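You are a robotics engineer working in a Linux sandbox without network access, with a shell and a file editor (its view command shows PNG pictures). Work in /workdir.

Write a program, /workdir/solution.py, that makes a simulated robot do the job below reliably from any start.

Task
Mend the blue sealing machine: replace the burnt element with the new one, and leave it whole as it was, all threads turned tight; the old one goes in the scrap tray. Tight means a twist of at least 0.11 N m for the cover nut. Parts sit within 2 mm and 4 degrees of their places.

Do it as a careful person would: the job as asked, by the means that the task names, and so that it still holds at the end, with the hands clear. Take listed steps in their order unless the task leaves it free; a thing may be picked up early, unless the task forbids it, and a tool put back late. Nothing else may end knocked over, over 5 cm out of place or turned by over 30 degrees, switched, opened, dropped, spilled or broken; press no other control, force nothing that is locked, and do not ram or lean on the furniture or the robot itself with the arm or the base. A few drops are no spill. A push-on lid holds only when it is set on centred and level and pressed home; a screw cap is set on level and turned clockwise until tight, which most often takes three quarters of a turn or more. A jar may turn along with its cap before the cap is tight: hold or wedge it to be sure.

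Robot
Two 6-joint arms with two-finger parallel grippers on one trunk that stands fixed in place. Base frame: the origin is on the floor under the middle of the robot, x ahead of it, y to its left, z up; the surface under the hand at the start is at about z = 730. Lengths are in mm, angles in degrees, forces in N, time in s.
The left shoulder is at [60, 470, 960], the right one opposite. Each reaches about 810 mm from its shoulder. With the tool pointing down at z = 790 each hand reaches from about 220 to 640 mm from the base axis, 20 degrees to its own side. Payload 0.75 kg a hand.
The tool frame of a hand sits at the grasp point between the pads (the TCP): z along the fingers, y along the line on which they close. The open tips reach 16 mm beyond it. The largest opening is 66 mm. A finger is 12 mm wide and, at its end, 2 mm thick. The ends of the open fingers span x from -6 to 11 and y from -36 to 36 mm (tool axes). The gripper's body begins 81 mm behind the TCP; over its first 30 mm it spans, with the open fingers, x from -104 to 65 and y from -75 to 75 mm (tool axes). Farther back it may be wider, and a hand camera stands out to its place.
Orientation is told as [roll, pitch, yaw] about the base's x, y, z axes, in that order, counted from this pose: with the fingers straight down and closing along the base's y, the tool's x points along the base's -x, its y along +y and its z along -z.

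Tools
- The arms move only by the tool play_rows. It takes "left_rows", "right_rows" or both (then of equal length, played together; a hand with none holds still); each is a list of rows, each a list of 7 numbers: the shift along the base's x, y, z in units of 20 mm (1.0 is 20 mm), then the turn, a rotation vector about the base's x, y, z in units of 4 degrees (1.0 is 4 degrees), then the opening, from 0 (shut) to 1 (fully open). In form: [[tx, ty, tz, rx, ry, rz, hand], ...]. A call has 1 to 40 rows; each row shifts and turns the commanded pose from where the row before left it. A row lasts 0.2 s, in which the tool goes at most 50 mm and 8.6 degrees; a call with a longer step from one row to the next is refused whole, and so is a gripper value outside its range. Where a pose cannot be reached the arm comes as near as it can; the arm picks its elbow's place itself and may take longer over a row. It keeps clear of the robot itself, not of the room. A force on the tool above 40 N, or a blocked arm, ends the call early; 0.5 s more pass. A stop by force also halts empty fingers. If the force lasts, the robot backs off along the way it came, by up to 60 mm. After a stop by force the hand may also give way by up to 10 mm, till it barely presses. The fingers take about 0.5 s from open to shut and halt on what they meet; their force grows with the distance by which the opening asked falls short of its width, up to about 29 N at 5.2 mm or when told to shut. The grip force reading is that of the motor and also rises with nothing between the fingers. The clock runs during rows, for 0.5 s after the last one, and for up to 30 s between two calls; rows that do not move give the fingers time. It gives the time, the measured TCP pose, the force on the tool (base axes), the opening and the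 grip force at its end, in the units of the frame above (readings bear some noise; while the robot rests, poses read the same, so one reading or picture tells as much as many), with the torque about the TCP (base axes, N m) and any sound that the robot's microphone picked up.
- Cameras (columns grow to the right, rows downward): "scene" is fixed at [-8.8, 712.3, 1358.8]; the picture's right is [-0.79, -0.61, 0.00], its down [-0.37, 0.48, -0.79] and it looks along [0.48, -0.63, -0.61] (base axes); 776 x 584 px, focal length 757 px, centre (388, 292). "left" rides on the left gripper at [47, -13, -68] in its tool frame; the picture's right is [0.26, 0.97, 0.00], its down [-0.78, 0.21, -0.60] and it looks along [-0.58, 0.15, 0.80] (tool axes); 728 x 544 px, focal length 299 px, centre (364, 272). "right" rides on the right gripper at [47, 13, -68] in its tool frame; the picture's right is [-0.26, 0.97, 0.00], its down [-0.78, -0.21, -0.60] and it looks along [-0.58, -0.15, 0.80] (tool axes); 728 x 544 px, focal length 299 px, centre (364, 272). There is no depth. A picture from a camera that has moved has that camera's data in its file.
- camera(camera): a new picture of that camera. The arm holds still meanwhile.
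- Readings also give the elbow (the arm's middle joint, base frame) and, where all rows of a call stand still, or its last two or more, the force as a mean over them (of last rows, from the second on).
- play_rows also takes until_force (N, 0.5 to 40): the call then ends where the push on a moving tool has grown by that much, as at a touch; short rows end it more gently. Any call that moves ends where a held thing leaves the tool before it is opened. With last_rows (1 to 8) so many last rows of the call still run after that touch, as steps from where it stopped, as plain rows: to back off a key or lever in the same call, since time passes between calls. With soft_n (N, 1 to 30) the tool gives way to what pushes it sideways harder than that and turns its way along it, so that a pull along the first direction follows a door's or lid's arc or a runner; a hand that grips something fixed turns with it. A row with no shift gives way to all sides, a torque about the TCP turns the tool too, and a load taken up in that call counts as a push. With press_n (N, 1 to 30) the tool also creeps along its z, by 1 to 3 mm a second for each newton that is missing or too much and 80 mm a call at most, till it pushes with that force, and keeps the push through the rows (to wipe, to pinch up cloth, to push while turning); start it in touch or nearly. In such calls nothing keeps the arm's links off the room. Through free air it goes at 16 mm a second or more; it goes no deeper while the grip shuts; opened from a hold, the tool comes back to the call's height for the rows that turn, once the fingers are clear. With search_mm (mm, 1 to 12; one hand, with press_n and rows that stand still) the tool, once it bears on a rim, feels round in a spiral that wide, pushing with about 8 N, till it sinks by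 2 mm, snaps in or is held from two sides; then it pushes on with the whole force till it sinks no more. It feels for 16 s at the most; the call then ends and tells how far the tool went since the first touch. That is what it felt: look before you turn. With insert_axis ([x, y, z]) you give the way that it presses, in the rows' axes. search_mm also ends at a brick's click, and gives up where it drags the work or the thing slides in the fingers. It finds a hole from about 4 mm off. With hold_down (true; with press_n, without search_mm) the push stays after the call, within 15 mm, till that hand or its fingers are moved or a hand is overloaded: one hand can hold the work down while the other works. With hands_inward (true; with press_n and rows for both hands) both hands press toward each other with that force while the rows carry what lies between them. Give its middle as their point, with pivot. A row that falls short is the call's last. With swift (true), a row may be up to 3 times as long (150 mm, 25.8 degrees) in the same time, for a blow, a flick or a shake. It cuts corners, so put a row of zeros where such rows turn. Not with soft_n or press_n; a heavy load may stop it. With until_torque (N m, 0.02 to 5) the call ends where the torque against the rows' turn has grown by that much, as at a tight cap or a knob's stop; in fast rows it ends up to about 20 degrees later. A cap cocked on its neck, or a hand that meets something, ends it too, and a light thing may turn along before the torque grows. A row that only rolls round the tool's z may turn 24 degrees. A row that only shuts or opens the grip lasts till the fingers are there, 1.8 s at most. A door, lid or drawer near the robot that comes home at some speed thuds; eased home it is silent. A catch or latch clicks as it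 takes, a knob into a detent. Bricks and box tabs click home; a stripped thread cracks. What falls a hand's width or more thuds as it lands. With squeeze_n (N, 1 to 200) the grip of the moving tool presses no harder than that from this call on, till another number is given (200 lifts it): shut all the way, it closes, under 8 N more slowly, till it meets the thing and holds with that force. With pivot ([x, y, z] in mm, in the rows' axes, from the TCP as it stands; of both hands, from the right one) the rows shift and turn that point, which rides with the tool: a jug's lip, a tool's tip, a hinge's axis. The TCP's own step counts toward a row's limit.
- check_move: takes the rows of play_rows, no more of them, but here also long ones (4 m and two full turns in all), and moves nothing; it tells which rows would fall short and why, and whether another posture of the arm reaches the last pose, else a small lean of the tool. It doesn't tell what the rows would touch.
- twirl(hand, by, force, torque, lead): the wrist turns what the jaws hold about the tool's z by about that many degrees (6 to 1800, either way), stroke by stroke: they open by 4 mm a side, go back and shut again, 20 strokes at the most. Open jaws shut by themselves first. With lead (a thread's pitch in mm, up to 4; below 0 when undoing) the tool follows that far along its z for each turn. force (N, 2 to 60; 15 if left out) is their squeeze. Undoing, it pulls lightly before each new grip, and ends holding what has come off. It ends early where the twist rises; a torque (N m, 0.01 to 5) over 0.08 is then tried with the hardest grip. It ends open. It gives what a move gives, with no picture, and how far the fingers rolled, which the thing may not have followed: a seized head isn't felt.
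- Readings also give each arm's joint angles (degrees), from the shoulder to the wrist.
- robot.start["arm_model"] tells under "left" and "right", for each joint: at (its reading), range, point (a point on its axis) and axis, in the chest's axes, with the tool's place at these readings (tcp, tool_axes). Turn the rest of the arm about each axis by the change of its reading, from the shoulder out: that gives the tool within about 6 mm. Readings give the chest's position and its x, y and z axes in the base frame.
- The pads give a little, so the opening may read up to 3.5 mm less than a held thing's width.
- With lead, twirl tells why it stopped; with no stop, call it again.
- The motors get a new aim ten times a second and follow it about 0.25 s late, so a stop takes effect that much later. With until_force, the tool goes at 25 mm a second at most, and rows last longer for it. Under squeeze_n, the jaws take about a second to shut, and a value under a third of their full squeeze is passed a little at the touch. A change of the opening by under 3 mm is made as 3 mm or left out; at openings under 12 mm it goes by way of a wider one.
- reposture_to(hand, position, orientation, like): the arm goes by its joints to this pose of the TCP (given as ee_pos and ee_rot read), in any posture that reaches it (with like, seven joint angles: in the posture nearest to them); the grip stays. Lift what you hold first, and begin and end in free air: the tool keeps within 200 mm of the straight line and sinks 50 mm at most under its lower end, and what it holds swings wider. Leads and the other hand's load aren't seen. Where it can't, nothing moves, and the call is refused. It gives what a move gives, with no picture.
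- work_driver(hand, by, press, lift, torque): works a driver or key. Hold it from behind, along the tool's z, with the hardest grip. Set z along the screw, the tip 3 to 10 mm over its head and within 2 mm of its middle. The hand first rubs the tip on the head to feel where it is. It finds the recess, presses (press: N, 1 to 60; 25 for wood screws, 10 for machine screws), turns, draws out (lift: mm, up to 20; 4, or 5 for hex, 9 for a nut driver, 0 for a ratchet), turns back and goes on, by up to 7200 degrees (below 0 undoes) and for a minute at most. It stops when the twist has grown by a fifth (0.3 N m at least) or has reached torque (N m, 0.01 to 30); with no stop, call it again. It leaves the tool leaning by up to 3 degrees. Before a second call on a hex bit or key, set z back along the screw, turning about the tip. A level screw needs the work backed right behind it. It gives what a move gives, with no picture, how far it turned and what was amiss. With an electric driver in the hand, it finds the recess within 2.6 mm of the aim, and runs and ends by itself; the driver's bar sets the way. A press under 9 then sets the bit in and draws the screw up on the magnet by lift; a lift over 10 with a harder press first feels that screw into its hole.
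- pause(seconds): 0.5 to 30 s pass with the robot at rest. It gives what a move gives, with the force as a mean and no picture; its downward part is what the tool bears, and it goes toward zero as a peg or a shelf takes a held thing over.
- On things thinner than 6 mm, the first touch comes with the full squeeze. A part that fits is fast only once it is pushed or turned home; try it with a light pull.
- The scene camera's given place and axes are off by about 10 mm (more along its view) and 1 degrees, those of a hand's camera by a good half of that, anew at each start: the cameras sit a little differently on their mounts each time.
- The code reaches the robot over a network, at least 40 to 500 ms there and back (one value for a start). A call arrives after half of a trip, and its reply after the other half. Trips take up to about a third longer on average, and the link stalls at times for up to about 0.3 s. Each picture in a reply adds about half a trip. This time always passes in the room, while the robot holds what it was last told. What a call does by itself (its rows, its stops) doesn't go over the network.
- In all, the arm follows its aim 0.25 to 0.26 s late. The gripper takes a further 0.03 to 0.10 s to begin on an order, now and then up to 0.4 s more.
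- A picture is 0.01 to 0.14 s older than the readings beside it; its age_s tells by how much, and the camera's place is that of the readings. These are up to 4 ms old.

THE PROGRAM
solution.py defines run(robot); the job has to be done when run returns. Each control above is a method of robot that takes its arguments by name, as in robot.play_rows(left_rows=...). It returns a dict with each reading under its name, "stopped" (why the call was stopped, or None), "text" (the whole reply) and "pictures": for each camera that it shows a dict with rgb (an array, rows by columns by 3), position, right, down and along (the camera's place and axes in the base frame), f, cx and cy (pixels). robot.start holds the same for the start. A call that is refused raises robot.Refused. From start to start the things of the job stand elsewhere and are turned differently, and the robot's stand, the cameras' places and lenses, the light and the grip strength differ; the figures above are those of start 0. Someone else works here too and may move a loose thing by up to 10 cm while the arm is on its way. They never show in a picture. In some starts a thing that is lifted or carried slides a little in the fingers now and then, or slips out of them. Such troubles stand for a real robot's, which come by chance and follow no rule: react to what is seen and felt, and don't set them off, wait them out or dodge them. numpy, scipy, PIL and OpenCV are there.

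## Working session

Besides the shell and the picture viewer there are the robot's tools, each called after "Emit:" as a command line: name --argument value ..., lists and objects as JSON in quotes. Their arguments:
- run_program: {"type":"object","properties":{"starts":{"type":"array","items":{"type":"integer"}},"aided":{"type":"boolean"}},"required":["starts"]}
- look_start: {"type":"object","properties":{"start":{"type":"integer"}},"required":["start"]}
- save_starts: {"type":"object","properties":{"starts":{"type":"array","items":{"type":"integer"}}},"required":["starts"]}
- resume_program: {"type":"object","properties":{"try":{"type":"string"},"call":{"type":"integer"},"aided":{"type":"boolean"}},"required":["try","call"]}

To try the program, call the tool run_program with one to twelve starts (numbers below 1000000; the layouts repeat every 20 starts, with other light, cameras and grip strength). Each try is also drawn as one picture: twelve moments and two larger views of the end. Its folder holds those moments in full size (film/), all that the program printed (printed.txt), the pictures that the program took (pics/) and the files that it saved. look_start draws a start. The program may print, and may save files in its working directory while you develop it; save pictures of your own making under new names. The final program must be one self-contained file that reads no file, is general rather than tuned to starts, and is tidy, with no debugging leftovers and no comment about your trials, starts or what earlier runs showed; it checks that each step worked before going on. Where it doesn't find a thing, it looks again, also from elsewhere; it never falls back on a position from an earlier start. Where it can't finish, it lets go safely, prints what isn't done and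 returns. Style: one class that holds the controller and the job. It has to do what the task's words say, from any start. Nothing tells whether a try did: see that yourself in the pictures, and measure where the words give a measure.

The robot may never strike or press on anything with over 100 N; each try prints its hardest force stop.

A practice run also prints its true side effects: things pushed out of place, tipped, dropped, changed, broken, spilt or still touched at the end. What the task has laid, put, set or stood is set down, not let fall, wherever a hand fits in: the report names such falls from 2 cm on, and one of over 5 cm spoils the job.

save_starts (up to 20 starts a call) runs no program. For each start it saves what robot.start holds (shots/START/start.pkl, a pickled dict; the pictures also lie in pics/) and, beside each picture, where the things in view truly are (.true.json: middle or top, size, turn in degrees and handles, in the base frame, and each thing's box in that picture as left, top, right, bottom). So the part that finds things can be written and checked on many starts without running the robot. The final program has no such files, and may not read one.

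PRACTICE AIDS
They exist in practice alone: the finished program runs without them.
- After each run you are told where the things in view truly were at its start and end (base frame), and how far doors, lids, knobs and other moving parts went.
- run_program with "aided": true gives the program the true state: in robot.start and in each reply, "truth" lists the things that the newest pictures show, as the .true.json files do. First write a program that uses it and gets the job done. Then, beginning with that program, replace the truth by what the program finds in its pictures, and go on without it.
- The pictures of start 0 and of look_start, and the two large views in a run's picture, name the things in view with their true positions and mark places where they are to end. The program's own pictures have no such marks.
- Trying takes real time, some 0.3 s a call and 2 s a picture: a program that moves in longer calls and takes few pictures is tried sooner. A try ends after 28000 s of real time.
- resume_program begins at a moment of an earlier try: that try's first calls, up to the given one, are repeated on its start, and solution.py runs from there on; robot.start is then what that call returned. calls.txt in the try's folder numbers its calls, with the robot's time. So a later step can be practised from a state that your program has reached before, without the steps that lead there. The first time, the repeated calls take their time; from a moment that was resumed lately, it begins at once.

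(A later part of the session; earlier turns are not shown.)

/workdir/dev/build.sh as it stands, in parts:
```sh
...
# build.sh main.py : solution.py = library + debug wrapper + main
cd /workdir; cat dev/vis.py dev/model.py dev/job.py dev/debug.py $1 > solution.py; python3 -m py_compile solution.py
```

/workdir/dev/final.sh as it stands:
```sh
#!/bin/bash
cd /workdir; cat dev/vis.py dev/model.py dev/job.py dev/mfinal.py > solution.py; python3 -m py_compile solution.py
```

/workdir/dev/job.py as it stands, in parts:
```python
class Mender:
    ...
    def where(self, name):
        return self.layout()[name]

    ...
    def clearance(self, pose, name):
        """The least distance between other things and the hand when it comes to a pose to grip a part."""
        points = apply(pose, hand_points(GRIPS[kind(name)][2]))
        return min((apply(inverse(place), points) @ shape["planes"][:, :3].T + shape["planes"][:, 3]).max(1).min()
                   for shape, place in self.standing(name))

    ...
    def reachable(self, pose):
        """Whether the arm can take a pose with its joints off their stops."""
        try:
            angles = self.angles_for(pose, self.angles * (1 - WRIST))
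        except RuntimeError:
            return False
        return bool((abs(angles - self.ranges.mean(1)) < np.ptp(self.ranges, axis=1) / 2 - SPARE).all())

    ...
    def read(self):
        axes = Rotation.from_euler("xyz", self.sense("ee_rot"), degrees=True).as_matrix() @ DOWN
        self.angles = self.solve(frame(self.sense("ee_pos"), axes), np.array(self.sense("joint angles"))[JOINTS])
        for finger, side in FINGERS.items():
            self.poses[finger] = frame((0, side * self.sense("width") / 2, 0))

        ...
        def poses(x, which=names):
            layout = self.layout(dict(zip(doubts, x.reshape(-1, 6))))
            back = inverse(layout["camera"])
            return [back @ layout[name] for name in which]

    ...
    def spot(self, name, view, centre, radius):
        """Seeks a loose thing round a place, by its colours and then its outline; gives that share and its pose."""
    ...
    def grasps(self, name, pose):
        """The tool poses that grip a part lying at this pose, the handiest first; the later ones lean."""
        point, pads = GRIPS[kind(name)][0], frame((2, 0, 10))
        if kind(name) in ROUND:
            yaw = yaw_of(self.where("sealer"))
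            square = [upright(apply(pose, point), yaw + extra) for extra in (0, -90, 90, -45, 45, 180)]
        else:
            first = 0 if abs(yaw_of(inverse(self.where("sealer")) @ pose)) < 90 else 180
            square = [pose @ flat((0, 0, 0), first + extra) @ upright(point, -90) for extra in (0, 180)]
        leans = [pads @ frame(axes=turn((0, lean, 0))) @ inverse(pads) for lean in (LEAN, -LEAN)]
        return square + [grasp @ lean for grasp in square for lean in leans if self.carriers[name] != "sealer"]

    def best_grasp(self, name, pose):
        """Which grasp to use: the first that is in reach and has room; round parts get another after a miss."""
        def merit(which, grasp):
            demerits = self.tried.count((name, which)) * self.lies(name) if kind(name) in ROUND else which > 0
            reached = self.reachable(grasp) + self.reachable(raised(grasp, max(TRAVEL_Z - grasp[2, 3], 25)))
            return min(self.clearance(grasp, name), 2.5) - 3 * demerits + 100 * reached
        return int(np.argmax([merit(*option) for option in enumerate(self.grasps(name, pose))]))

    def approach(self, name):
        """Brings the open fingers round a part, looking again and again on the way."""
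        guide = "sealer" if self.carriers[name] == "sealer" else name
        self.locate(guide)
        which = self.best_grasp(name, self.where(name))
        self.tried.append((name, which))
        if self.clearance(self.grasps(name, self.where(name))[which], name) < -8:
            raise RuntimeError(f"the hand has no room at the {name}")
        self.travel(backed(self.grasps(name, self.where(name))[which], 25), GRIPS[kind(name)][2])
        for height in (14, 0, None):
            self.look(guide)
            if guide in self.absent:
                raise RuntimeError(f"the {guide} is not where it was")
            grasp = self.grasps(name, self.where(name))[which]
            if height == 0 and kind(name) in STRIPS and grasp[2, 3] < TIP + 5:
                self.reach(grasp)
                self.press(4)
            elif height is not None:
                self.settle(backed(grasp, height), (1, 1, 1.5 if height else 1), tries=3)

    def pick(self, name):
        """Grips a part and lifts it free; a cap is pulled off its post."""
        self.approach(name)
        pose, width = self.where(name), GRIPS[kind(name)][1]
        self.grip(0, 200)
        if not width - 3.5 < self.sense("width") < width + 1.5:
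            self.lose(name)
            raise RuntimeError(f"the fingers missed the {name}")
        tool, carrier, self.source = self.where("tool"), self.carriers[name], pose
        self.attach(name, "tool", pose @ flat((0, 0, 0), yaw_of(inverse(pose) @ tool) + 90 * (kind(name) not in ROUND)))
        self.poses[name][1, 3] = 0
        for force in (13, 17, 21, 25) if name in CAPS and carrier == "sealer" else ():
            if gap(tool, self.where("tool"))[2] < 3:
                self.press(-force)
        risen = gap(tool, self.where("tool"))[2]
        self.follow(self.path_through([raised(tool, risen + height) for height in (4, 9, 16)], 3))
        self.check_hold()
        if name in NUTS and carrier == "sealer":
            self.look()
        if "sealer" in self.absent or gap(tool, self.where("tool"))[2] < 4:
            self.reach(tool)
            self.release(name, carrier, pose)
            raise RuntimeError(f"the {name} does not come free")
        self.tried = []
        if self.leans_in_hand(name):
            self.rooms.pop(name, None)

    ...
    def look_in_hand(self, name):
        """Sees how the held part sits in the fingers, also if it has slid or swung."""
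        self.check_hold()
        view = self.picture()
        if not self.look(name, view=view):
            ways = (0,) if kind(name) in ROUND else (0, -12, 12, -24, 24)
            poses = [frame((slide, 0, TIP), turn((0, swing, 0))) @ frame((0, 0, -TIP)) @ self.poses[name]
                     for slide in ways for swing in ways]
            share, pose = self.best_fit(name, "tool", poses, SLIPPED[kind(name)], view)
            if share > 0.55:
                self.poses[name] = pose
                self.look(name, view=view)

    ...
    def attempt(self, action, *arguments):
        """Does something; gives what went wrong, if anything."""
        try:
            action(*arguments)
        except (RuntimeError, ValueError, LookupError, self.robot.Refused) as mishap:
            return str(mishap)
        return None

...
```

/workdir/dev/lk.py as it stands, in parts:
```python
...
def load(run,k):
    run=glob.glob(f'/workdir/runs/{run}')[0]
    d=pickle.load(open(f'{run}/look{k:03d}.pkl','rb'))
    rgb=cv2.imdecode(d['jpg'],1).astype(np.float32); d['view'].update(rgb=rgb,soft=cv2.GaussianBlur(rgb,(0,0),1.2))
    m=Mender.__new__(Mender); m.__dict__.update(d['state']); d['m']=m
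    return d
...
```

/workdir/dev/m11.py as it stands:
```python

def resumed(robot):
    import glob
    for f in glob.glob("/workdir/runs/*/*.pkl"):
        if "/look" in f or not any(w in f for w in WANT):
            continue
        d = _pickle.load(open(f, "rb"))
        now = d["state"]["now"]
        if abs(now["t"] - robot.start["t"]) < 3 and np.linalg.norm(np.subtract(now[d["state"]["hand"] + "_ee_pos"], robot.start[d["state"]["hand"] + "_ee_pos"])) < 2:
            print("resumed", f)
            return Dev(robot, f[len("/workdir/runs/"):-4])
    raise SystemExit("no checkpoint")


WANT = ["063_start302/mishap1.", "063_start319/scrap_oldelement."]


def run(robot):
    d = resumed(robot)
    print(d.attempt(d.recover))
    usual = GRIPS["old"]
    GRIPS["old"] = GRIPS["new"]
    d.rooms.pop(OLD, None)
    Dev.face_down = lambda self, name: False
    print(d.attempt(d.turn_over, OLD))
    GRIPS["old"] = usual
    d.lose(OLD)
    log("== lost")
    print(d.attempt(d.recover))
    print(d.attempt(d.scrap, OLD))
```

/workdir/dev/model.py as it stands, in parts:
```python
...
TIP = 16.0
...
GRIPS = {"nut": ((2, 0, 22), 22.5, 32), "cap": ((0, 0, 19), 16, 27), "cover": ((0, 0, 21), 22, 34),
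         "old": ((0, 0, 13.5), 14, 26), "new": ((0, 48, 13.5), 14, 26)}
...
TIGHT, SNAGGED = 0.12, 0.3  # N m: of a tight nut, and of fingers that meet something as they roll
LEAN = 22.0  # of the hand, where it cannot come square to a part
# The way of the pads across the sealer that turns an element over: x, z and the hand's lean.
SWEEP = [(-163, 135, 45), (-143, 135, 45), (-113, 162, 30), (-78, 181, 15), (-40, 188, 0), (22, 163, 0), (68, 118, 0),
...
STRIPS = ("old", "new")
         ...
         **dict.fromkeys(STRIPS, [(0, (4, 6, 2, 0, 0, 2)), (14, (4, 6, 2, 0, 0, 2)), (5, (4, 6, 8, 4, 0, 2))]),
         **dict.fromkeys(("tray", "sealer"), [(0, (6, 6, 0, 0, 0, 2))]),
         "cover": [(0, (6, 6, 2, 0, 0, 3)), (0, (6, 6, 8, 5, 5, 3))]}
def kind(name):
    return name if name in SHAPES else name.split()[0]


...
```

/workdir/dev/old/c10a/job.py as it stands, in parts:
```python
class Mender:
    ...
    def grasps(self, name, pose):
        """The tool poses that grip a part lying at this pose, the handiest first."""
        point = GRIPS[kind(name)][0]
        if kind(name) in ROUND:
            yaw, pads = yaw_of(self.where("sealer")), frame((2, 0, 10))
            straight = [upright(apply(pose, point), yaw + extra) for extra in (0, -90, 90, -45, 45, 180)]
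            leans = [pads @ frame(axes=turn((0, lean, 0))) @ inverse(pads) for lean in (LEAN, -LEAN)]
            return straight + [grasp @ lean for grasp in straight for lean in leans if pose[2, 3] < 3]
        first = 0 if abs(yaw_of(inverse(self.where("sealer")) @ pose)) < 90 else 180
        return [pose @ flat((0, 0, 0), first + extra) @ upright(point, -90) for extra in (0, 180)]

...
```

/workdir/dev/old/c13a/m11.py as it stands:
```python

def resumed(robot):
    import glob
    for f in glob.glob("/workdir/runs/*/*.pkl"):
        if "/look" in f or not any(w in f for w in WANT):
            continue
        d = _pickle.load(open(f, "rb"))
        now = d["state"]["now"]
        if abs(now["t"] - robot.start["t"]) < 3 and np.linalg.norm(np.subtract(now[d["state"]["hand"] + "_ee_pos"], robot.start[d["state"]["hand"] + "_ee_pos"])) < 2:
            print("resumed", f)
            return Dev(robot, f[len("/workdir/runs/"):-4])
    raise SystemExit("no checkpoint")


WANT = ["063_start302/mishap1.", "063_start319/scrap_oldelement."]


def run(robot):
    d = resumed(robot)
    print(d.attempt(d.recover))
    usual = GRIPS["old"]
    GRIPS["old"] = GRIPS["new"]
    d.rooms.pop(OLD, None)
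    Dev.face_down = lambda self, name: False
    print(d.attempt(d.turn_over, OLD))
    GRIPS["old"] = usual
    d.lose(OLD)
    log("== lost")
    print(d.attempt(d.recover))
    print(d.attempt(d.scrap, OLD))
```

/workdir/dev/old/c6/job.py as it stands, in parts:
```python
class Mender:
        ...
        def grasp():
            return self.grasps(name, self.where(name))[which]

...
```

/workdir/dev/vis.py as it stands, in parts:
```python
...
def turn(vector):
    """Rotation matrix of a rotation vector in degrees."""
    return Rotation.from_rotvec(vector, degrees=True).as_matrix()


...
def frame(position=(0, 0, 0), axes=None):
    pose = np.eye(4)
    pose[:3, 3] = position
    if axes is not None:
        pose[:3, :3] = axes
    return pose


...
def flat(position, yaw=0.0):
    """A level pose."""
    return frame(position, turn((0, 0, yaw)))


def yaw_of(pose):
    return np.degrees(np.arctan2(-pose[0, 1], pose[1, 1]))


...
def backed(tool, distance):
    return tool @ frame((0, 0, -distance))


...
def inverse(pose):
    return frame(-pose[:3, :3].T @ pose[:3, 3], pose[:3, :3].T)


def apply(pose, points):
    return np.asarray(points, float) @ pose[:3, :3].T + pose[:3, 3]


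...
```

View /tmp/a.png

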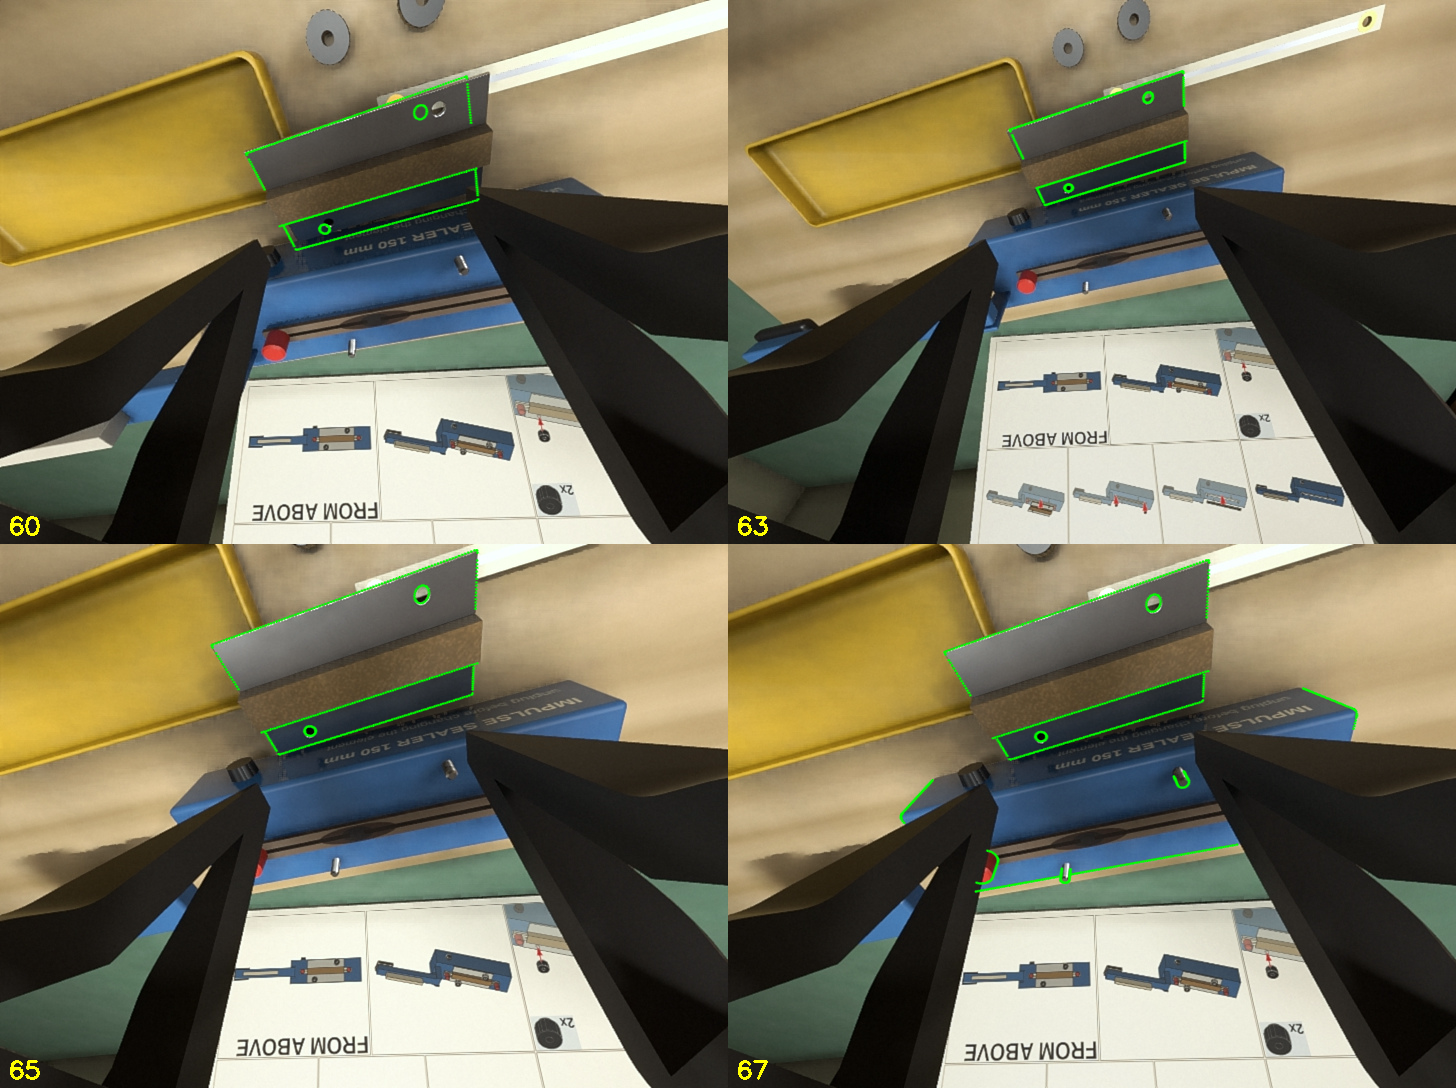

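```bash
cd /workdir && cat > /tmp/t1.py <<'E'
exec(open('/workdir/dev/lk.py').read().split("if __name__")[0])
d=load('076_start508',67); m=d['m']
pose=m.where('cover'); print(pose)
def about(p,r): return frame(p)@frame(axes=turn(r))@frame(-np.array(p,float))
for which,g in enumerate(m.grasps('cover',pose)[:2]):
    for r in (-30,-24,-18,-12,-9,0,9,12,18,24,30):
        gg=backed(g@about((0,0,TIP),(r,0,0)),max(17*np.sin(np.radians(abs(r)))-2,0))
        print(which,r,round(m.clearance(gg,'cover'),1),m.reachable(gg),gg[:3,2].round(2),apply(gg,(0,0,TIP)).round(1))
print('flat beside')
pose=m.where('sealer')@flat((-80,0,0),0)
m.poses['cover']=pose
g=m.grasps('cover',pose)[0]
for r in (-24,-18,-12,-9,0,9,12,18,24):
    gg=backed(g@about((0,0,TIP),(r,0,0)),max(17*np.sin(np.radians(abs(r)))-2,0))
    print(r,round(m.clearance(gg,'cover'),1),gg[:3,2].round(2))
E
python3 /tmp/t1.py; grep -vE "^      \." runs/076_start515/log.txt | sed -n 9,48p | cut -c1-170; grep -n "^def " dev/vis.py
```

```text
[[  0.96  -0.03   0.28 -81.06]
 [  0.     1.     0.09   2.3 ]
 [ -0.28  -0.08   0.96  15.36]
 [  0.     0.     0.     1.  ]]
0 -30 5.7 True [ 0.24 -0.07 -0.97] [-81.3   3.2  26.4]
0 -24 6.0 True [ 0.14 -0.08 -0.99] [-80.4   3.1  25. ]
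0 -18 -1.3 True [ 0.04 -0.08 -1.  ] [-79.8   3.   23.4]
0 -12 -6.0 True [-0.07 -0.08 -0.99] [-79.6   2.9  21.7]
0 -9 -8.1 True [-0.12 -0.08 -0.99] [-79.6   2.8  20.8]
0 0 -11.6 True [-0.28 -0.09 -0.96] [-79.7   2.7  20.1]
0 9 -16.7 True [-0.42 -0.09 -0.9 ] [-79.4   2.8  20.7]
0 12 -19.9 True [-0.47 -0.08 -0.88] [-79.    2.9  21.5]
0 18 -26.5 True [-0.56 -0.08 -0.83] [-77.9   3.   22.8]
0 24 -28.5 True [-0.64 -0.08 -0.76] [-76.5   3.1  23.9]
0 30 -28.1 True [-0.72 -0.08 -0.69] [-75.    3.2  24.6]
1 -30 -28.5 True [-0.72 -0.08 -0.69] [-75.    3.2  24.6]
1 -24 -28.5 True [-0.64 -0.08 -0.76] [-76.5   3.1  23.9]
1 -18 -26.5 True [-0.56 -0.08 -0.83] [-77.9   3.   22.8]
1 -12 -19.9 True [-0.47 -0.08 -0.88] [-79.    2.9  21.5]
1 -9 -16.7 True [-0.42 -0.09 -0.9 ] [-79.4   2.8  20.7]
1 0 -11.6 True [-0.28 -0.09 -0.96] [-79.7   2.7  20.1]
1 9 -8.1 True [-0.12 -0.08 -0.99] [-79.6   2.8  20.8]
1 12 -6.0 True [-0.07 -0.08 -0.99] [-79.6   2.9  21.7]
1 18 -1.3 True [ 0.04 -0.08 -1.  ] [-79.8   3.   23.4]
1 24 6.0 True [ 0.14 -0.08 -0.99] [-80.4   3.1  25. ]
1 30 6.6 True [ 0.24 -0.07 -0.97] [-81.3   3.2  26.4]
flat beside
-24 1.1 [ 0.41  0.   -0.91]
-18 1.8 [ 0.31  0.   -0.95]
-12 1.8 [ 0.21  0.   -0.98]
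-9 1.8 [ 0.16  0.   -0.99]
0 -3.0 [ 0. -0. -1.]
9 -10.2 [-0.16 -0.   -0.99]
12 -12.9 [-0.21 -0.   -0.98]
18 -18.6 [-0.31 -0.   -0.95]
24 -24.9 [-0.41 -0.   -0.91]
look 7 [18] joints:0.93/127[ 0.03  0.17 -0.14 -0.08 -0.06 -0.04] camera:0.81/205[-0.01 -0.01  0.   -0.01  0.   -0.  ] board:0.93/127[-0.1  -0.51 -0.26  0.02  0.01 -0.19] 
look 8 [20] joints:0.91/346[ 0.02  0.05 -0.08 -0.03  0.11  0.02] camera:0.87/440[ 0.01 -0.01  0.02 -0.   -0.    0.  ] board:0.91/346[ 0.04 -0.02  0.18  0.01 -0.02 -0.04] 
   truth 
== checkpoint calibrate_arm 20 51.1
spot 9 [22] tray in board of 2 0.54 [-120.07 -170.22    0.  ] yaw 0.2 tilt 0.0
spot 10 [24] tray in board of 2 0.62 [-119.26 -169.67   -0.  ] yaw 0.1 tilt 0.0
spot 11 [26] tray in board of 1 0.00 False
spot 12 [28] tray in board of 2 0.73 [-120.52 -169.6    -0.  ] yaw 0.1 tilt 0.0
spot 13 [30] tray in board of 2 0.61 [-119.12 -169.6    -0.  ] yaw 0.1 tilt 0.0
spot 14 [32] tray in board of 2 0.52 [-119.96 -166.72    0.  ] yaw 0.2 tilt 0.0
spot 15 [34] tray in board of 2 0.59 [-119.51 -169.25   -0.  ] yaw 0.1 tilt 0.0
spot 16 [36] tray in board of 2 0.80 [-119.6 -170.1   -0. ] yaw -0.3 tilt 0.0
spot 17 [38] tray in board of 2 0.62 [-119.45 -169.53   -0.  ] yaw 0.0 tilt 0.0
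spot 18 [40] tray in board of 1 0.00 False
spot 19 [42] tray in board of 0 0.00 False
spot 20 [44] tray in board of 0 0.00 False
== MISHAP locate ('tray',) RuntimeError('the tray was not found') locate <- wrapped
   truth 
== checkpoint mishap1 44 117.6
spot 21 [48] tray in board of 2 0.57 [-119.87 -169.23    0.  ] yaw 0.1 tilt 0.0
spot 22 [50] tray in board of 2 0.60 [-119.45 -169.72   -0.  ] yaw 0.0 tilt 0.0
spot 23 [52] tray in board of 1 0.00 False
spot 24 [54] tray in board of 2 0.68 [-120.72 -169.82   -0.  ] yaw 0.1 tilt 0.0
spot 25 [56] tray in board of 2 0.60 [-119.48 -169.36   -0.  ] yaw 0.0 tilt 0.0
spot 26 [58] tray in board of 2 0.52 [-120.14 -167.21    0.  ] yaw 0.2 tilt 0.0
spot 27 [60] tray in board of 2 0.57 [-119.15 -169.34   -0.  ] yaw 0.0 tilt 0.0
spot 28 [62] tray in board of 2 0.79 [-119.73 -169.94   -0.  ] yaw -0.3 tilt 0.0
spot 29 [64] tray in board of 2 0.60 [-119.51 -169.46   -0.  ] yaw 0.0 tilt 0.0
spot 30 [66] tray in board of 1 0.00 False
spot 31 [68] tray in board of 0 0.00 False
spot 32 [70] tray in board of 0 0.00 False
== MISHAP locate ('tray',) RuntimeError('the tray was not found') locate <- wrapped
   truth 
== checkpoint mishap2 70 189.2
spot 33 [74] tray in board of 2 0.55 [-119.87 -169.47    0.  ] yaw 0.1 tilt 0.0
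spot 34 [76] tray in board of 2 0.73 [-119.4  -169.88   -0.  ] yaw 0.0 tilt 0.0
look 35 [76] board:0.93/306[-2.03  0.12 -0.27] sealer:0.86/80[1.88 1.15 0.14] cover:0.90/24[-0.04  0.42 -0.06] tray:0.96/227[ 0.09 -1.45 -0.17  0.04]
   truth 
== checkpoint locate_tray 76 204.6
spot 36 [78] new element in board of 2 0.66 [-110.24  109.34    2.43] yaw 0.2 tilt 0.0
16:def turn(vector):
21:def turn_vector(matrix):
25:def frame(position=(0, 0, 0), axes=None):
33:def nudge(step):
38:def gap(start, end):
43:def between(start, end, share):
48:def flat(position, yaw=0.0):
53:def yaw_of(pose):
57:def raised(pose, height):
61:def backed(tool, distance):
65:def tilt_of(pose):
69:def inverse(pose):
73:def apply(pose, points):
77:def unit(vectors):
83:def solid(corners, colour=None, keep=None, hides=True, under=(), spacing=1.5):
109:def box(low, high, radius=0.0):
119:def lathe(profile, at=(0, 0), sides=40):
125:def project(view, points):
129:def rays(view, pixels):
134:def hidden(shape, pose, points):
146:def outline(view, shape, pose, scene):
170:def shade(rgb, colour):
189:def contrast(inner, outer, colour):
198:def pixels_at(image, pixels):
203:def find_edges(view, pixels, normals, colour, reach):
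224:def best_step(view, shapes, scene, pivot, doubt):
242:def fit(view, bodies, poses, start, covariance, reaches):
276:def share_found(expected, found, least=12):
283:def guessed(guess):
288:def scatter(middle, extents, count):
293:def likeness(view, colour):
303:def mark_scorer(view, camera, marks, screens=()):
330:def leaders(guesses, scores, count):
340:def climb(score, guesses, strides, count):
352:def dots(xs, ys, z):
356:def patch(x, y):
361:def rim(x, y, z):
```

```bash
cd /workdir && python3 dev/lk.py 2 1 076_start515:10,16,34,35; sed -n 146,282p dev/vis.py
```

```text
def outline(view, shape, pose, scene):
    """The visible outline of a shape: body points, pixels, outward normals and weights."""
    s = shape["samples"]
    sight = inverse(pose)[:3, 3] - s[:, :3]
    s = s[((s[:, 6:9] * sight).sum(1) > 0) != ((s[:, 9:12] * sight).sum(1) > 0)]
    points = apply(pose, s[:, :3])
    pixels = project(view, points)
    inside = (points[:, 2] > 10) & (pixels > 5).all(1) & (pixels < view["size"] - 6).all(1)
    s, points, pixels = s[inside], points[inside], pixels[inside]
    along = project(view, points + 0.1 * s[:, 3:6] @ pose[:3, :3].T) - pixels
    normals = unit(along[:, ::-1] * [1, -1])
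    plane = np.cross(points, s[:, 3:6] @ pose[:3, :3].T)
    plane *= np.sign((plane * ((s[:, 6:9] + s[:, 9:12]) @ pose[:3, :3].T)).sum(1))[:, None]
    normals *= np.sign((normals * plane[:, :2]).sum(1))[:, None]
    weights = s[:, 12] * np.minimum(np.linalg.norm(along, axis=1) * 4, 1)
    seen = np.ones(len(s), bool)
    for side in (-3, 3):
        probes = rays(view, pixels + side * normals) * (points[:, 2:] * 0.975 - 1)
        for other, other_pose in scene:
            if other is not shape and other["hides"] and seen.any():
                seen[seen] = ~hidden(other, other_pose, probes[seen])
    return s[seen, :3], pixels[seen], normals[seen], weights[seen]


def shade(rgb, colour):
    """How much pixels look like a colour; a step of 1 is a clear edge."""
    if colour.startswith("not "):
        return 1 - shade(rgb, colour[4:])
    r, g, b = np.moveaxis(rgb, -1, 0)
    total = r + g + b + 25
    if colour == "dark":
        return -np.log(np.maximum(r, b) + 15) / 0.55
    if colour == "pale":
        return np.log(np.minimum(r, b) + 15) / 0.55
    if colour == "wood":
        return np.minimum(shade(rgb, "brown") * 2, 1) * shade(rgb, "not yellow") * shade(rgb, "not red")
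    return np.clip({"blue": (b - r) / total / 0.17,
                    "red": ((r - g) / total - 0.12) / 0.16,
                    "yellow": ((g - b) / total - 0.11) / 0.07,
                    "brown": ((r - b) / total - 0.03) / 0.1,
                    "grey": (0.11 - np.maximum(np.abs(r - b), 2 * g - r - b) / total) / 0.07}[colour], 0, 1)


def contrast(inner, outer, colour):
    """How clear an edge of the colour there is between two sets of pixels; steel is grey or mirrors anything."""
    if colour == "any":
        return np.linalg.norm(np.log((inner + 15) / (outer + 15)), axis=-1) / 0.55
    if colour == "steel":
        return np.maximum(contrast(inner, outer, "grey"), np.minimum(contrast(inner, outer, "any") / 2, 0.55))
    return shade(inner, colour) - shade(outer, colour)


def pixels_at(image, pixels):
    return cv2.remap(image, pixels.clip(-9, 9999).astype(np.float32), None, cv2.INTER_LINEAR,
                     borderMode=cv2.BORDER_REPLICATE)


def find_edges(view, pixels, normals, colour, reach):
    """Distance along each normal to the edge of the colour, and how clear that edge is."""
    steps = np.arange(-2 * reach - 8, 2 * reach + 9) / 2
    across = normals[:, None, ::-1] * [1, -1]
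    grid = pixels[:, None] + steps[None, :, None] * normals[:, None]
    profile = sum(pixels_at(view["rgb"], grid + side * across) for side in (-1, 0, 1)) / 3
    middle = np.arange(8, len(steps) - 8)
    drop = sum(contrast(profile[:, middle - k], profile[:, middle + k], colour) for k in range(1, 6)) / 5
    best = np.argmax(drop * np.exp(-0.5 * (steps[middle] / (1.2 * reach)) ** 2), axis=1)
    rows = np.arange(len(pixels))[:, None]
    clear = drop[rows[:, 0], best]
    at = middle[best]
    for _ in range(2):
        window = profile[rows, at[:, None] + np.arange(-4, 5)]
        change = np.diff(window, axis=1)
        rate = np.maximum((change * (window[:, -1:] - window[:, :1])).sum(2), 0) ** 2 + 1e-9
        offsets = steps[at] + (rate * np.arange(-3.5, 4)).sum(1) / rate.sum(1) / 2
        at = np.clip(np.rint((offsets - steps[0]) * 2).astype(int), 4, len(steps) - 5)
    return offsets, np.clip((clear - 0.2) / 0.4, 0, 1)


def best_step(view, shapes, scene, pivot, doubt):
    """The step of a frame, on a grid as wide as the doubt, that lays the shapes in it best on edges."""
    pitches = np.maximum(np.array(doubt) / 4, 1.0)
    counts = (2.5 * np.array(doubt) / pitches).astype(int)
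    cells = np.prod(2 * counts + 1)
    chosen = np.random.default_rng(0).choice(cells, min(cells, 6000), replace=False)
    steps = (np.stack(np.unravel_index(chosen, 2 * counts + 1), axis=1) - counts) * pitches
    turns, score = turn(steps[:, 3:]), np.full(len(steps), 1e-3)
    for shape, pose in shapes:
        points, _, normals, weights = (values[::3] for values in outline(view, shape, pose, scene))
        if len(points):
            moved = apply(inverse(pivot) @ pose, points) @ turns.transpose(0, 2, 1) + steps[:, None, :3]
            pixels = project(view, apply(pivot, moved))
            inner, outer = (pixels_at(view["soft"], pixels + side * normals) for side in (-3, 3))
            score += np.clip(contrast(inner, outer, shape["colour"]), 0, 1) @ weights
    return steps[np.argmax(score * np.exp(-0.01 * ((steps / np.maximum(doubt, 0.1)) ** 2).sum(1)))]


def fit(view, bodies, poses, start, covariance, reaches):
    """Lays the outlines of bodies on the edges of a picture.

    poses(x) gives each body's pose in the camera frame; x holds six-vectors, expected at zero with this covariance.
    Returns x, its new covariance, and for each shift in x the length of outline that tells of it: expected and found.
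    """
    x, known = start, np.linalg.inv(covariance)
    for reach in reaches:
        placed = poses(x)
        moved = [poses(x + step) for step in 1e-3 * np.eye(len(x))]
        scene = [(shape, pose) for body, pose in zip(bodies, placed) for shape in body]
        edges = []
        for index, body in enumerate(bodies):
            for shape in (shape for shape in body if shape["colour"]):
                points, pixels, normals, lengths = outline(view, shape, placed[index], scene)
                if len(points):
                    gaps, clear = find_edges(view, pixels, normals, shape["colour"], reach)
                    shifts = np.array([project(view, apply(other[index], points)) - pixels for other in moved])
                    slopes = (shifts * normals).sum(2).T / 1e-3
                    edges.append((gaps, slopes, lengths, lengths * clear))
        if not edges:
            return start, covariance, *np.zeros((2, len(x) // 6, 3))
        gaps, slopes, lengths, weights = map(np.concatenate, zip(*edges))
        step, scale = np.zeros(len(x)), max(0.7, reach / 4)
        for _ in range(8):
            trust = weights / (1 + ((gaps - slopes @ step) / scale) ** 2) ** 1.5 / scale
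            information = known + slopes.T @ (slopes * trust[:, None])
            step = np.linalg.solve(information, slopes.T @ (trust * gaps) - known @ x)
        x = x + step
    found = weights * (np.abs(gaps - slopes @ step) < 1.3)
    tells = unit(slopes.reshape(len(gaps), -1, 6)[..., :3].round(4)) ** 2
    return x, np.linalg.inv(information), np.tensordot(lengths, tells, 1), np.tensordot(found, tells, 1)


def share_found(expected, found, least=12):
    """How much of an outline was found; little if it is short, or if nothing of it shows where the body ends."""
    return min(found.sum() / max(expected.sum(), least), 0.2 + (found[1] + 2) / (expected[1] + 2))


# ---- seeking a thing by its colours ----
```

View /tmp/a.png

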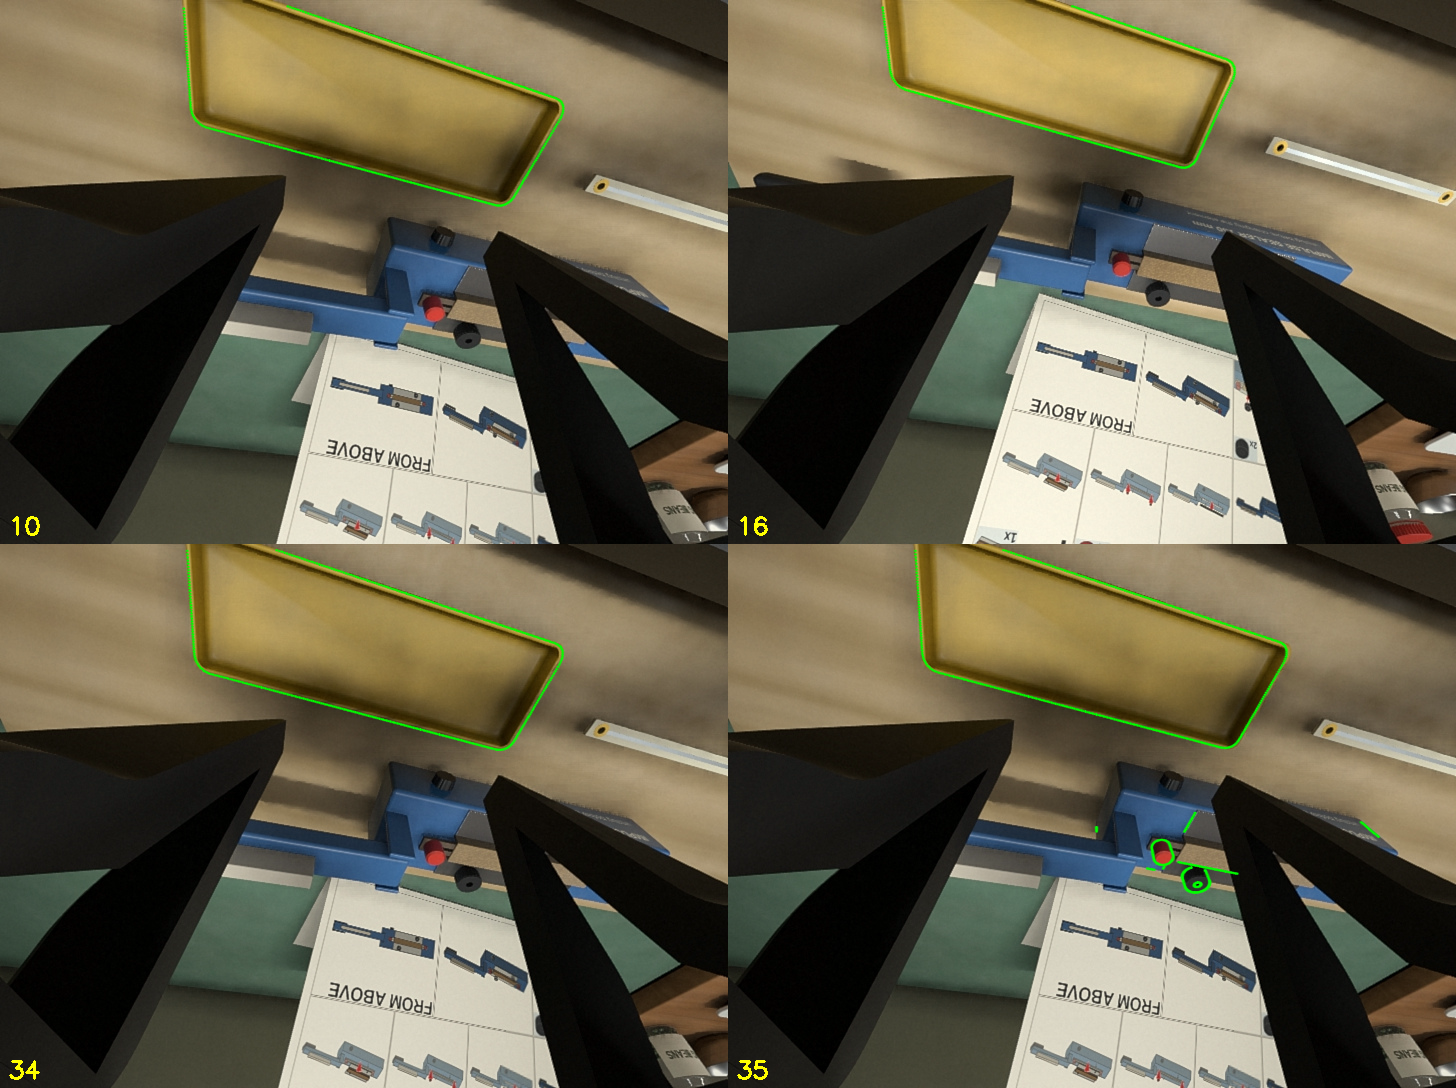

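```bash
cd /workdir && python3 - <<'E'
import re
p='dev/model.py'; s=open(p).read()
s=s.replace('''**dict.fromkeys(("tray", "sealer"), [(0, (6, 6, 0, 0, 0, 2))]),''','''**dict.fromkeys(("tray", "sealer"), [(0, (6, 6, 2, 0, 0, 2))]),''')
s=s.replace('''LEAN = 22.0  # of the hand, where it cannot come square to a part
''','''# Where the hand cannot come square to a part, it leans along it; over the cover's ridge it may also lean across.
LEAN, ACROSS = 22.0, (9, -9, 18, -18)
''')
open(p,'w').write(s)
p='dev/vis.py'; s=open(p).read()
print(s[s.index('def frame'):s.index('def solid')])
E
```

```text
def frame(position=(0, 0, 0), axes=None):
    pose = np.eye(4)
    pose[:3, 3] = position
    if axes is not None:
        pose[:3, :3] = axes
    return pose


def nudge(step):
    """Pose of a six-vector: a shift in mm and a rotation vector in degrees."""
    return frame(step[:3], turn(step[3:]))


def gap(start, end):
    """The shift and the turn that lead from one pose to another."""
    return np.r_[end[:3, 3] - start[:3, 3], turn_vector(end[:3, :3] @ start[:3, :3].T)]


def between(start, end, share):
    step = gap(start, end) * share
    return frame(start[:3, 3] + step[:3], turn(step[3:]) @ start[:3, :3])


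def flat(position, yaw=0.0):
    """A level pose."""
    return frame(position, turn((0, 0, yaw)))


def yaw_of(pose):
    return np.degrees(np.arctan2(-pose[0, 1], pose[1, 1]))


def raised(pose, height):
    return frame((0, 0, height)) @ pose


def backed(tool, distance):
    return tool @ frame((0, 0, -distance))


def tilt_of(pose):
    return np.degrees(np.arccos(min(abs(pose[2, 2]), 1.0)))


def inverse(pose):
    return frame(-pose[:3, :3].T @ pose[:3, 3], pose[:3, :3].T)


def apply(pose, points):
    return np.asarray(points, float) @ pose[:3, :3].T + pose[:3, 3]


def unit(vectors):
    return vectors / np.maximum(np.linalg.norm(vectors, axis=-1, keepdims=True), 1e-12)


# ---- shapes and their outlines in a picture ----
```

```bash
cd /workdir && python3 - <<'E'
p='dev/vis.py'; s=open(p).read()
s=s.replace('''def gap(start, end):''','''def swung(point, vector):
    """Pose of a turn about a point."""
    return frame(point, turn(vector)) @ frame(np.negative(point))


def gap(start, end):''',1)
open(p,'w').write(s)
p='dev/job.py'; s=open(p).read()
s=s.replace('''        point, pads = GRIPS[kind(name)][0], frame((2, 0, 10))
''','''        point = GRIPS[kind(name)][0]
''')
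s=s.replace('''        leans = [pads @ frame(axes=turn((0, lean, 0))) @ inverse(pads) for lean in (LEAN, -LEAN)]
''','''        leans = [swung((0, 0, TIP), (lean, 0, 0)) for lean in ACROSS if name == "cover"]
        leans += [swung((2, 0, 10), (0, lean, 0)) for lean in (LEAN, -LEAN)]
''')
s=s.replace('''            if height == 0 and kind(name) in STRIPS and grasp[2, 3] < TIP + 5:
''','''            askew = abs(grasp[:3, 1] @ self.where(name)[:3, 2]) > 0.1 and name == "cover"
            if height == 0 and (askew or kind(name) in STRIPS and grasp[2, 3] < TIP + 5):
''')
s=s.replace('''        self.poses[name][1, 3] = 0
''','''        self.poses[name] = swung((0, 0, TIP), (-np.degrees(self.poses[name][1, 2]), 0, 0)) @ self.poses[name]
        self.poses[name][1, 3] = 0
''')
s=s.replace('''            poses = [frame((slide, 0, TIP), turn((0, swing, 0))) @ frame((0, 0, -TIP)) @ self.poses[name]
''','''            poses = [frame((slide, 0, 0)) @ swung((0, 0, TIP), (0, swing, 0)) @ self.poses[name]
''')
open(p,'w').write(s)
E
cat > /tmp/t1.py <<'E'
exec(open('/workdir/dev/lk.py').read().split("if __name__")[0])
d=load('076_start508',67); m=d['m']
pose=m.where('cover')
print([round(m.clearance(g,'cover'),1) for g in m.grasps('cover',pose)], m.best_grasp('cover',pose))
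g=m.grasps('cover',pose)[m.best_grasp('cover',pose)]
H=inverse(g)@pose@flat((0,0,0),yaw_of(inverse(pose)@g)+90); print(H)
print(swung((0, 0, TIP), (-np.degrees(H[1, 2]), 0, 0)) @ H)
print(inverse(m.grasps('cover',pose)[0])@pose)
for k in (9,10,13,14,15,17,21,22,26,27):
    d=load('076_start515',k); m=d['m']
    s,p=m.spot('tray',d['view'],np.array([-120,-170,0]),60); print(k,round(s,2),p[:3,3])
E
python3 /tmp/t1.py; cat dev/build.sh; cat dev/m13.py
```

```text
[np.float64(-11.6), np.float64(-11.6), np.float64(-17.3), np.float64(-8.1), np.float64(-27.8), np.float64(-2.6), np.float64(-12.2), np.float64(-16.0), np.float64(-8.1), np.float64(-17.3), np.float64(-2.6), np.float64(-27.8), np.float64(-17.4), np.float64(-12.7)] 5
[[ 0.    1.    0.   -0.  ]
 [ 0.95 -0.    0.31 -1.55]
 [ 0.31 -0.   -0.95 20.76]
 [ 0.    0.    0.    1.  ]]
[[ 0.    1.    0.   -0.  ]
 [ 1.   -0.    0.01 -0.03]
 [ 0.01  0.   -1.   21.  ]
 [ 0.    0.    0.    1.  ]]
[[-0.  1.  0.  0.]
 [ 1.  0.  0.  0.]
 [-0. -0. -1. 21.]
 [ 0.  0.  0.  1.]]
9 0.52 [-120.05 -162.35    0.  ]
10 0.96 [-119.3  -171.13    0.  ]
13 0.96 [-119.14 -171.15    0.  ]
14 0.53 [-120.   -166.38    0.  ]
15 0.94 [-119.56 -170.85    0.  ]
17 0.94 [-119.51 -171.      0.  ]
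21 0.57 [-119.87 -169.15    0.  ]
22 0.96 [-119.51 -171.2     0.  ]
26 0.52 [-120.17 -166.86    0.  ]
27 0.95 [-119.22 -170.95    0.  ]
#!/bin/bash
# build.sh main.py : solution.py = library + debug wrapper + main
cd /workdir; cat dev/vis.py dev/model.py dev/job.py dev/debug.py $1 > solution.py; python3 -m py_compile solution.py


def run(robot):
    def show(tag, r):
        print(tag, r["t"], r["right_ee_pos"], r["right_ee_rot"], r["right_joint angles"], r["stopped"], "|", " / ".join(l for l in r["text"].split("\n") if not l.startswith(("left_", "right_", "chest", "t:")))[:300])
    show("start", robot.start)
    for k in range(2):
        try:
            show("rep", robot.reposture_to(hand="right", position=[330, -470, 1040], orientation=[0, 0, 0], like=FOLDED))
        except robot.Refused as e:
            print("refused", e)
        show("pause", robot.pause(seconds=1))
        show("left", robot.play_rows(left_rows=[[0, 0, 0.1, 0, 0, 0, 1]] * 5))
    for pos in ([330, -470, 1040], [500, -470, 1000], [400, -470, 900]):
        try:
            show("rep nolike", robot.reposture_to(hand="right", position=pos, orientation=[0, 0, 0]))
        except robot.Refused as e:
            print("refused", e)
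```

```bash
cd /workdir && python3 - <<'E'
s=open('dev/m11.py').read()
s=s[:s.index('WANT =')]+'''WANT = ["076_start508/mishap2."]


def run(robot):
    d = resumed(robot)
    print(d.attempt(d.recover))
    d.todo = d.todo[:2]
    d.run()
'''
open('dev/m14.py','w').write(s)
E
bash dev/build.sh dev/m14.py
```

```text
(no output)
```

Emit:
resume_program --try "076_start508" --call 273

```text
start 508: the program ran to its end; ended at 769 s after 45 calls; force stops 0; side effects: none; picture: runs/077_start508/film.png
truly, at the start (base frame, mm): new element middle [315.0, -50.0, 756.0], turned -90.0 degrees; non-stick cover middle [430.0, -160.0, 803.0], turned -90.0 degrees; terminal cap middle [430.0, -72.0, 815.0], turned -90.0 degrees; terminal cap middle [430.0, -248.0, 815.0], turned -90.0 degrees; cover nut middle [402.0, -118.0, 807.0], turned -90.0 degrees; cover nut middle [458.0, -202.0, 807.0], turned -90.0 degrees; burnt element middle [430.0, -160.0, 805.0], turned -90.0 degrees; scrap tray top [310.0, -330.0, 744.0], turned -90.0 degrees; sealing machine arm middle [430.0, -412.0, 843.0], turned to 178.0 degrees (shut 0.0, open 178.0); scrap tray middle [310.0, -330.0, 751.0], turned -90.0 degrees; blue sealing machine middle [426.0, -160.0, 794.0], turned -90.0 degrees; sealer repair work board middle [355.0, -180.0, 742.0], turned -90.0 degrees; sealer repair leaflet middle [691.0, -180.0, 863.0], turned -99.0 degrees
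truly, at the end (base frame, mm): new element middle [315.0, -50.0, 756.0], turned -90.0 degrees; non-stick cover middle [317.0, -544.0, 746.0], turned -90.0 degrees; terminal cap middle [280.0, -38.0, 748.0], turned -89.0 degrees; terminal cap middle [430.0, -248.0, 815.0], turned -90.0 degrees; cover nut middle [273.0, -117.0, 748.0], turned 150.0 degrees; cover nut middle [276.0, -166.0, 748.0], turned 139.0 degrees; burnt element middle [429.0, -160.0, 805.0], turned -90.0 degrees; scrap tray top [310.0, -330.0, 744.0], turned -90.0 degrees; blue sealing machine middle [425.0, -160.0, 794.0], turned -90.0 degrees; sealer repair work board middle [355.0, -180.0, 742.0], turned -90.0 degrees; sealing machine arm middle [431.0, -413.0, 843.0], turned to 178.0 degrees (shut 0.0, open 178.0); scrap tray middle [310.0, -330.0, 751.0], turned -90.0 degrees; kitchen scale tare button middle [514.0, 445.0, 779.0], slid to -0.0 (shut 0.0, open 2.0); sealer repair leaflet middle [691.0, -180.0, 863.0], turned -99.0 degrees; marker pen middle [510.0, 630.0, 769.0], turned -172.0 degrees; kitchen scale middle [600.0, 500.0, 769.0], turned -90.0 degrees
truly, parts that move: sealing machine arm turns from 0 (shut) to 178 (open) degrees: 178 at the start, 178 to 178 on the way, 178 at the end; kitchen scale tare button slides from 0 (shut) to 2 (open) mm: -0 at the start, -0 to -0 on the way, -0 at the end
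resumed /workdir/runs/076_start508/mishap2.pkl
None
mishap t=691 call 287 park cover a move was stopped in row 40 (right hand): the held thing left the tool; the commanded pos
The sealer is mended.
```

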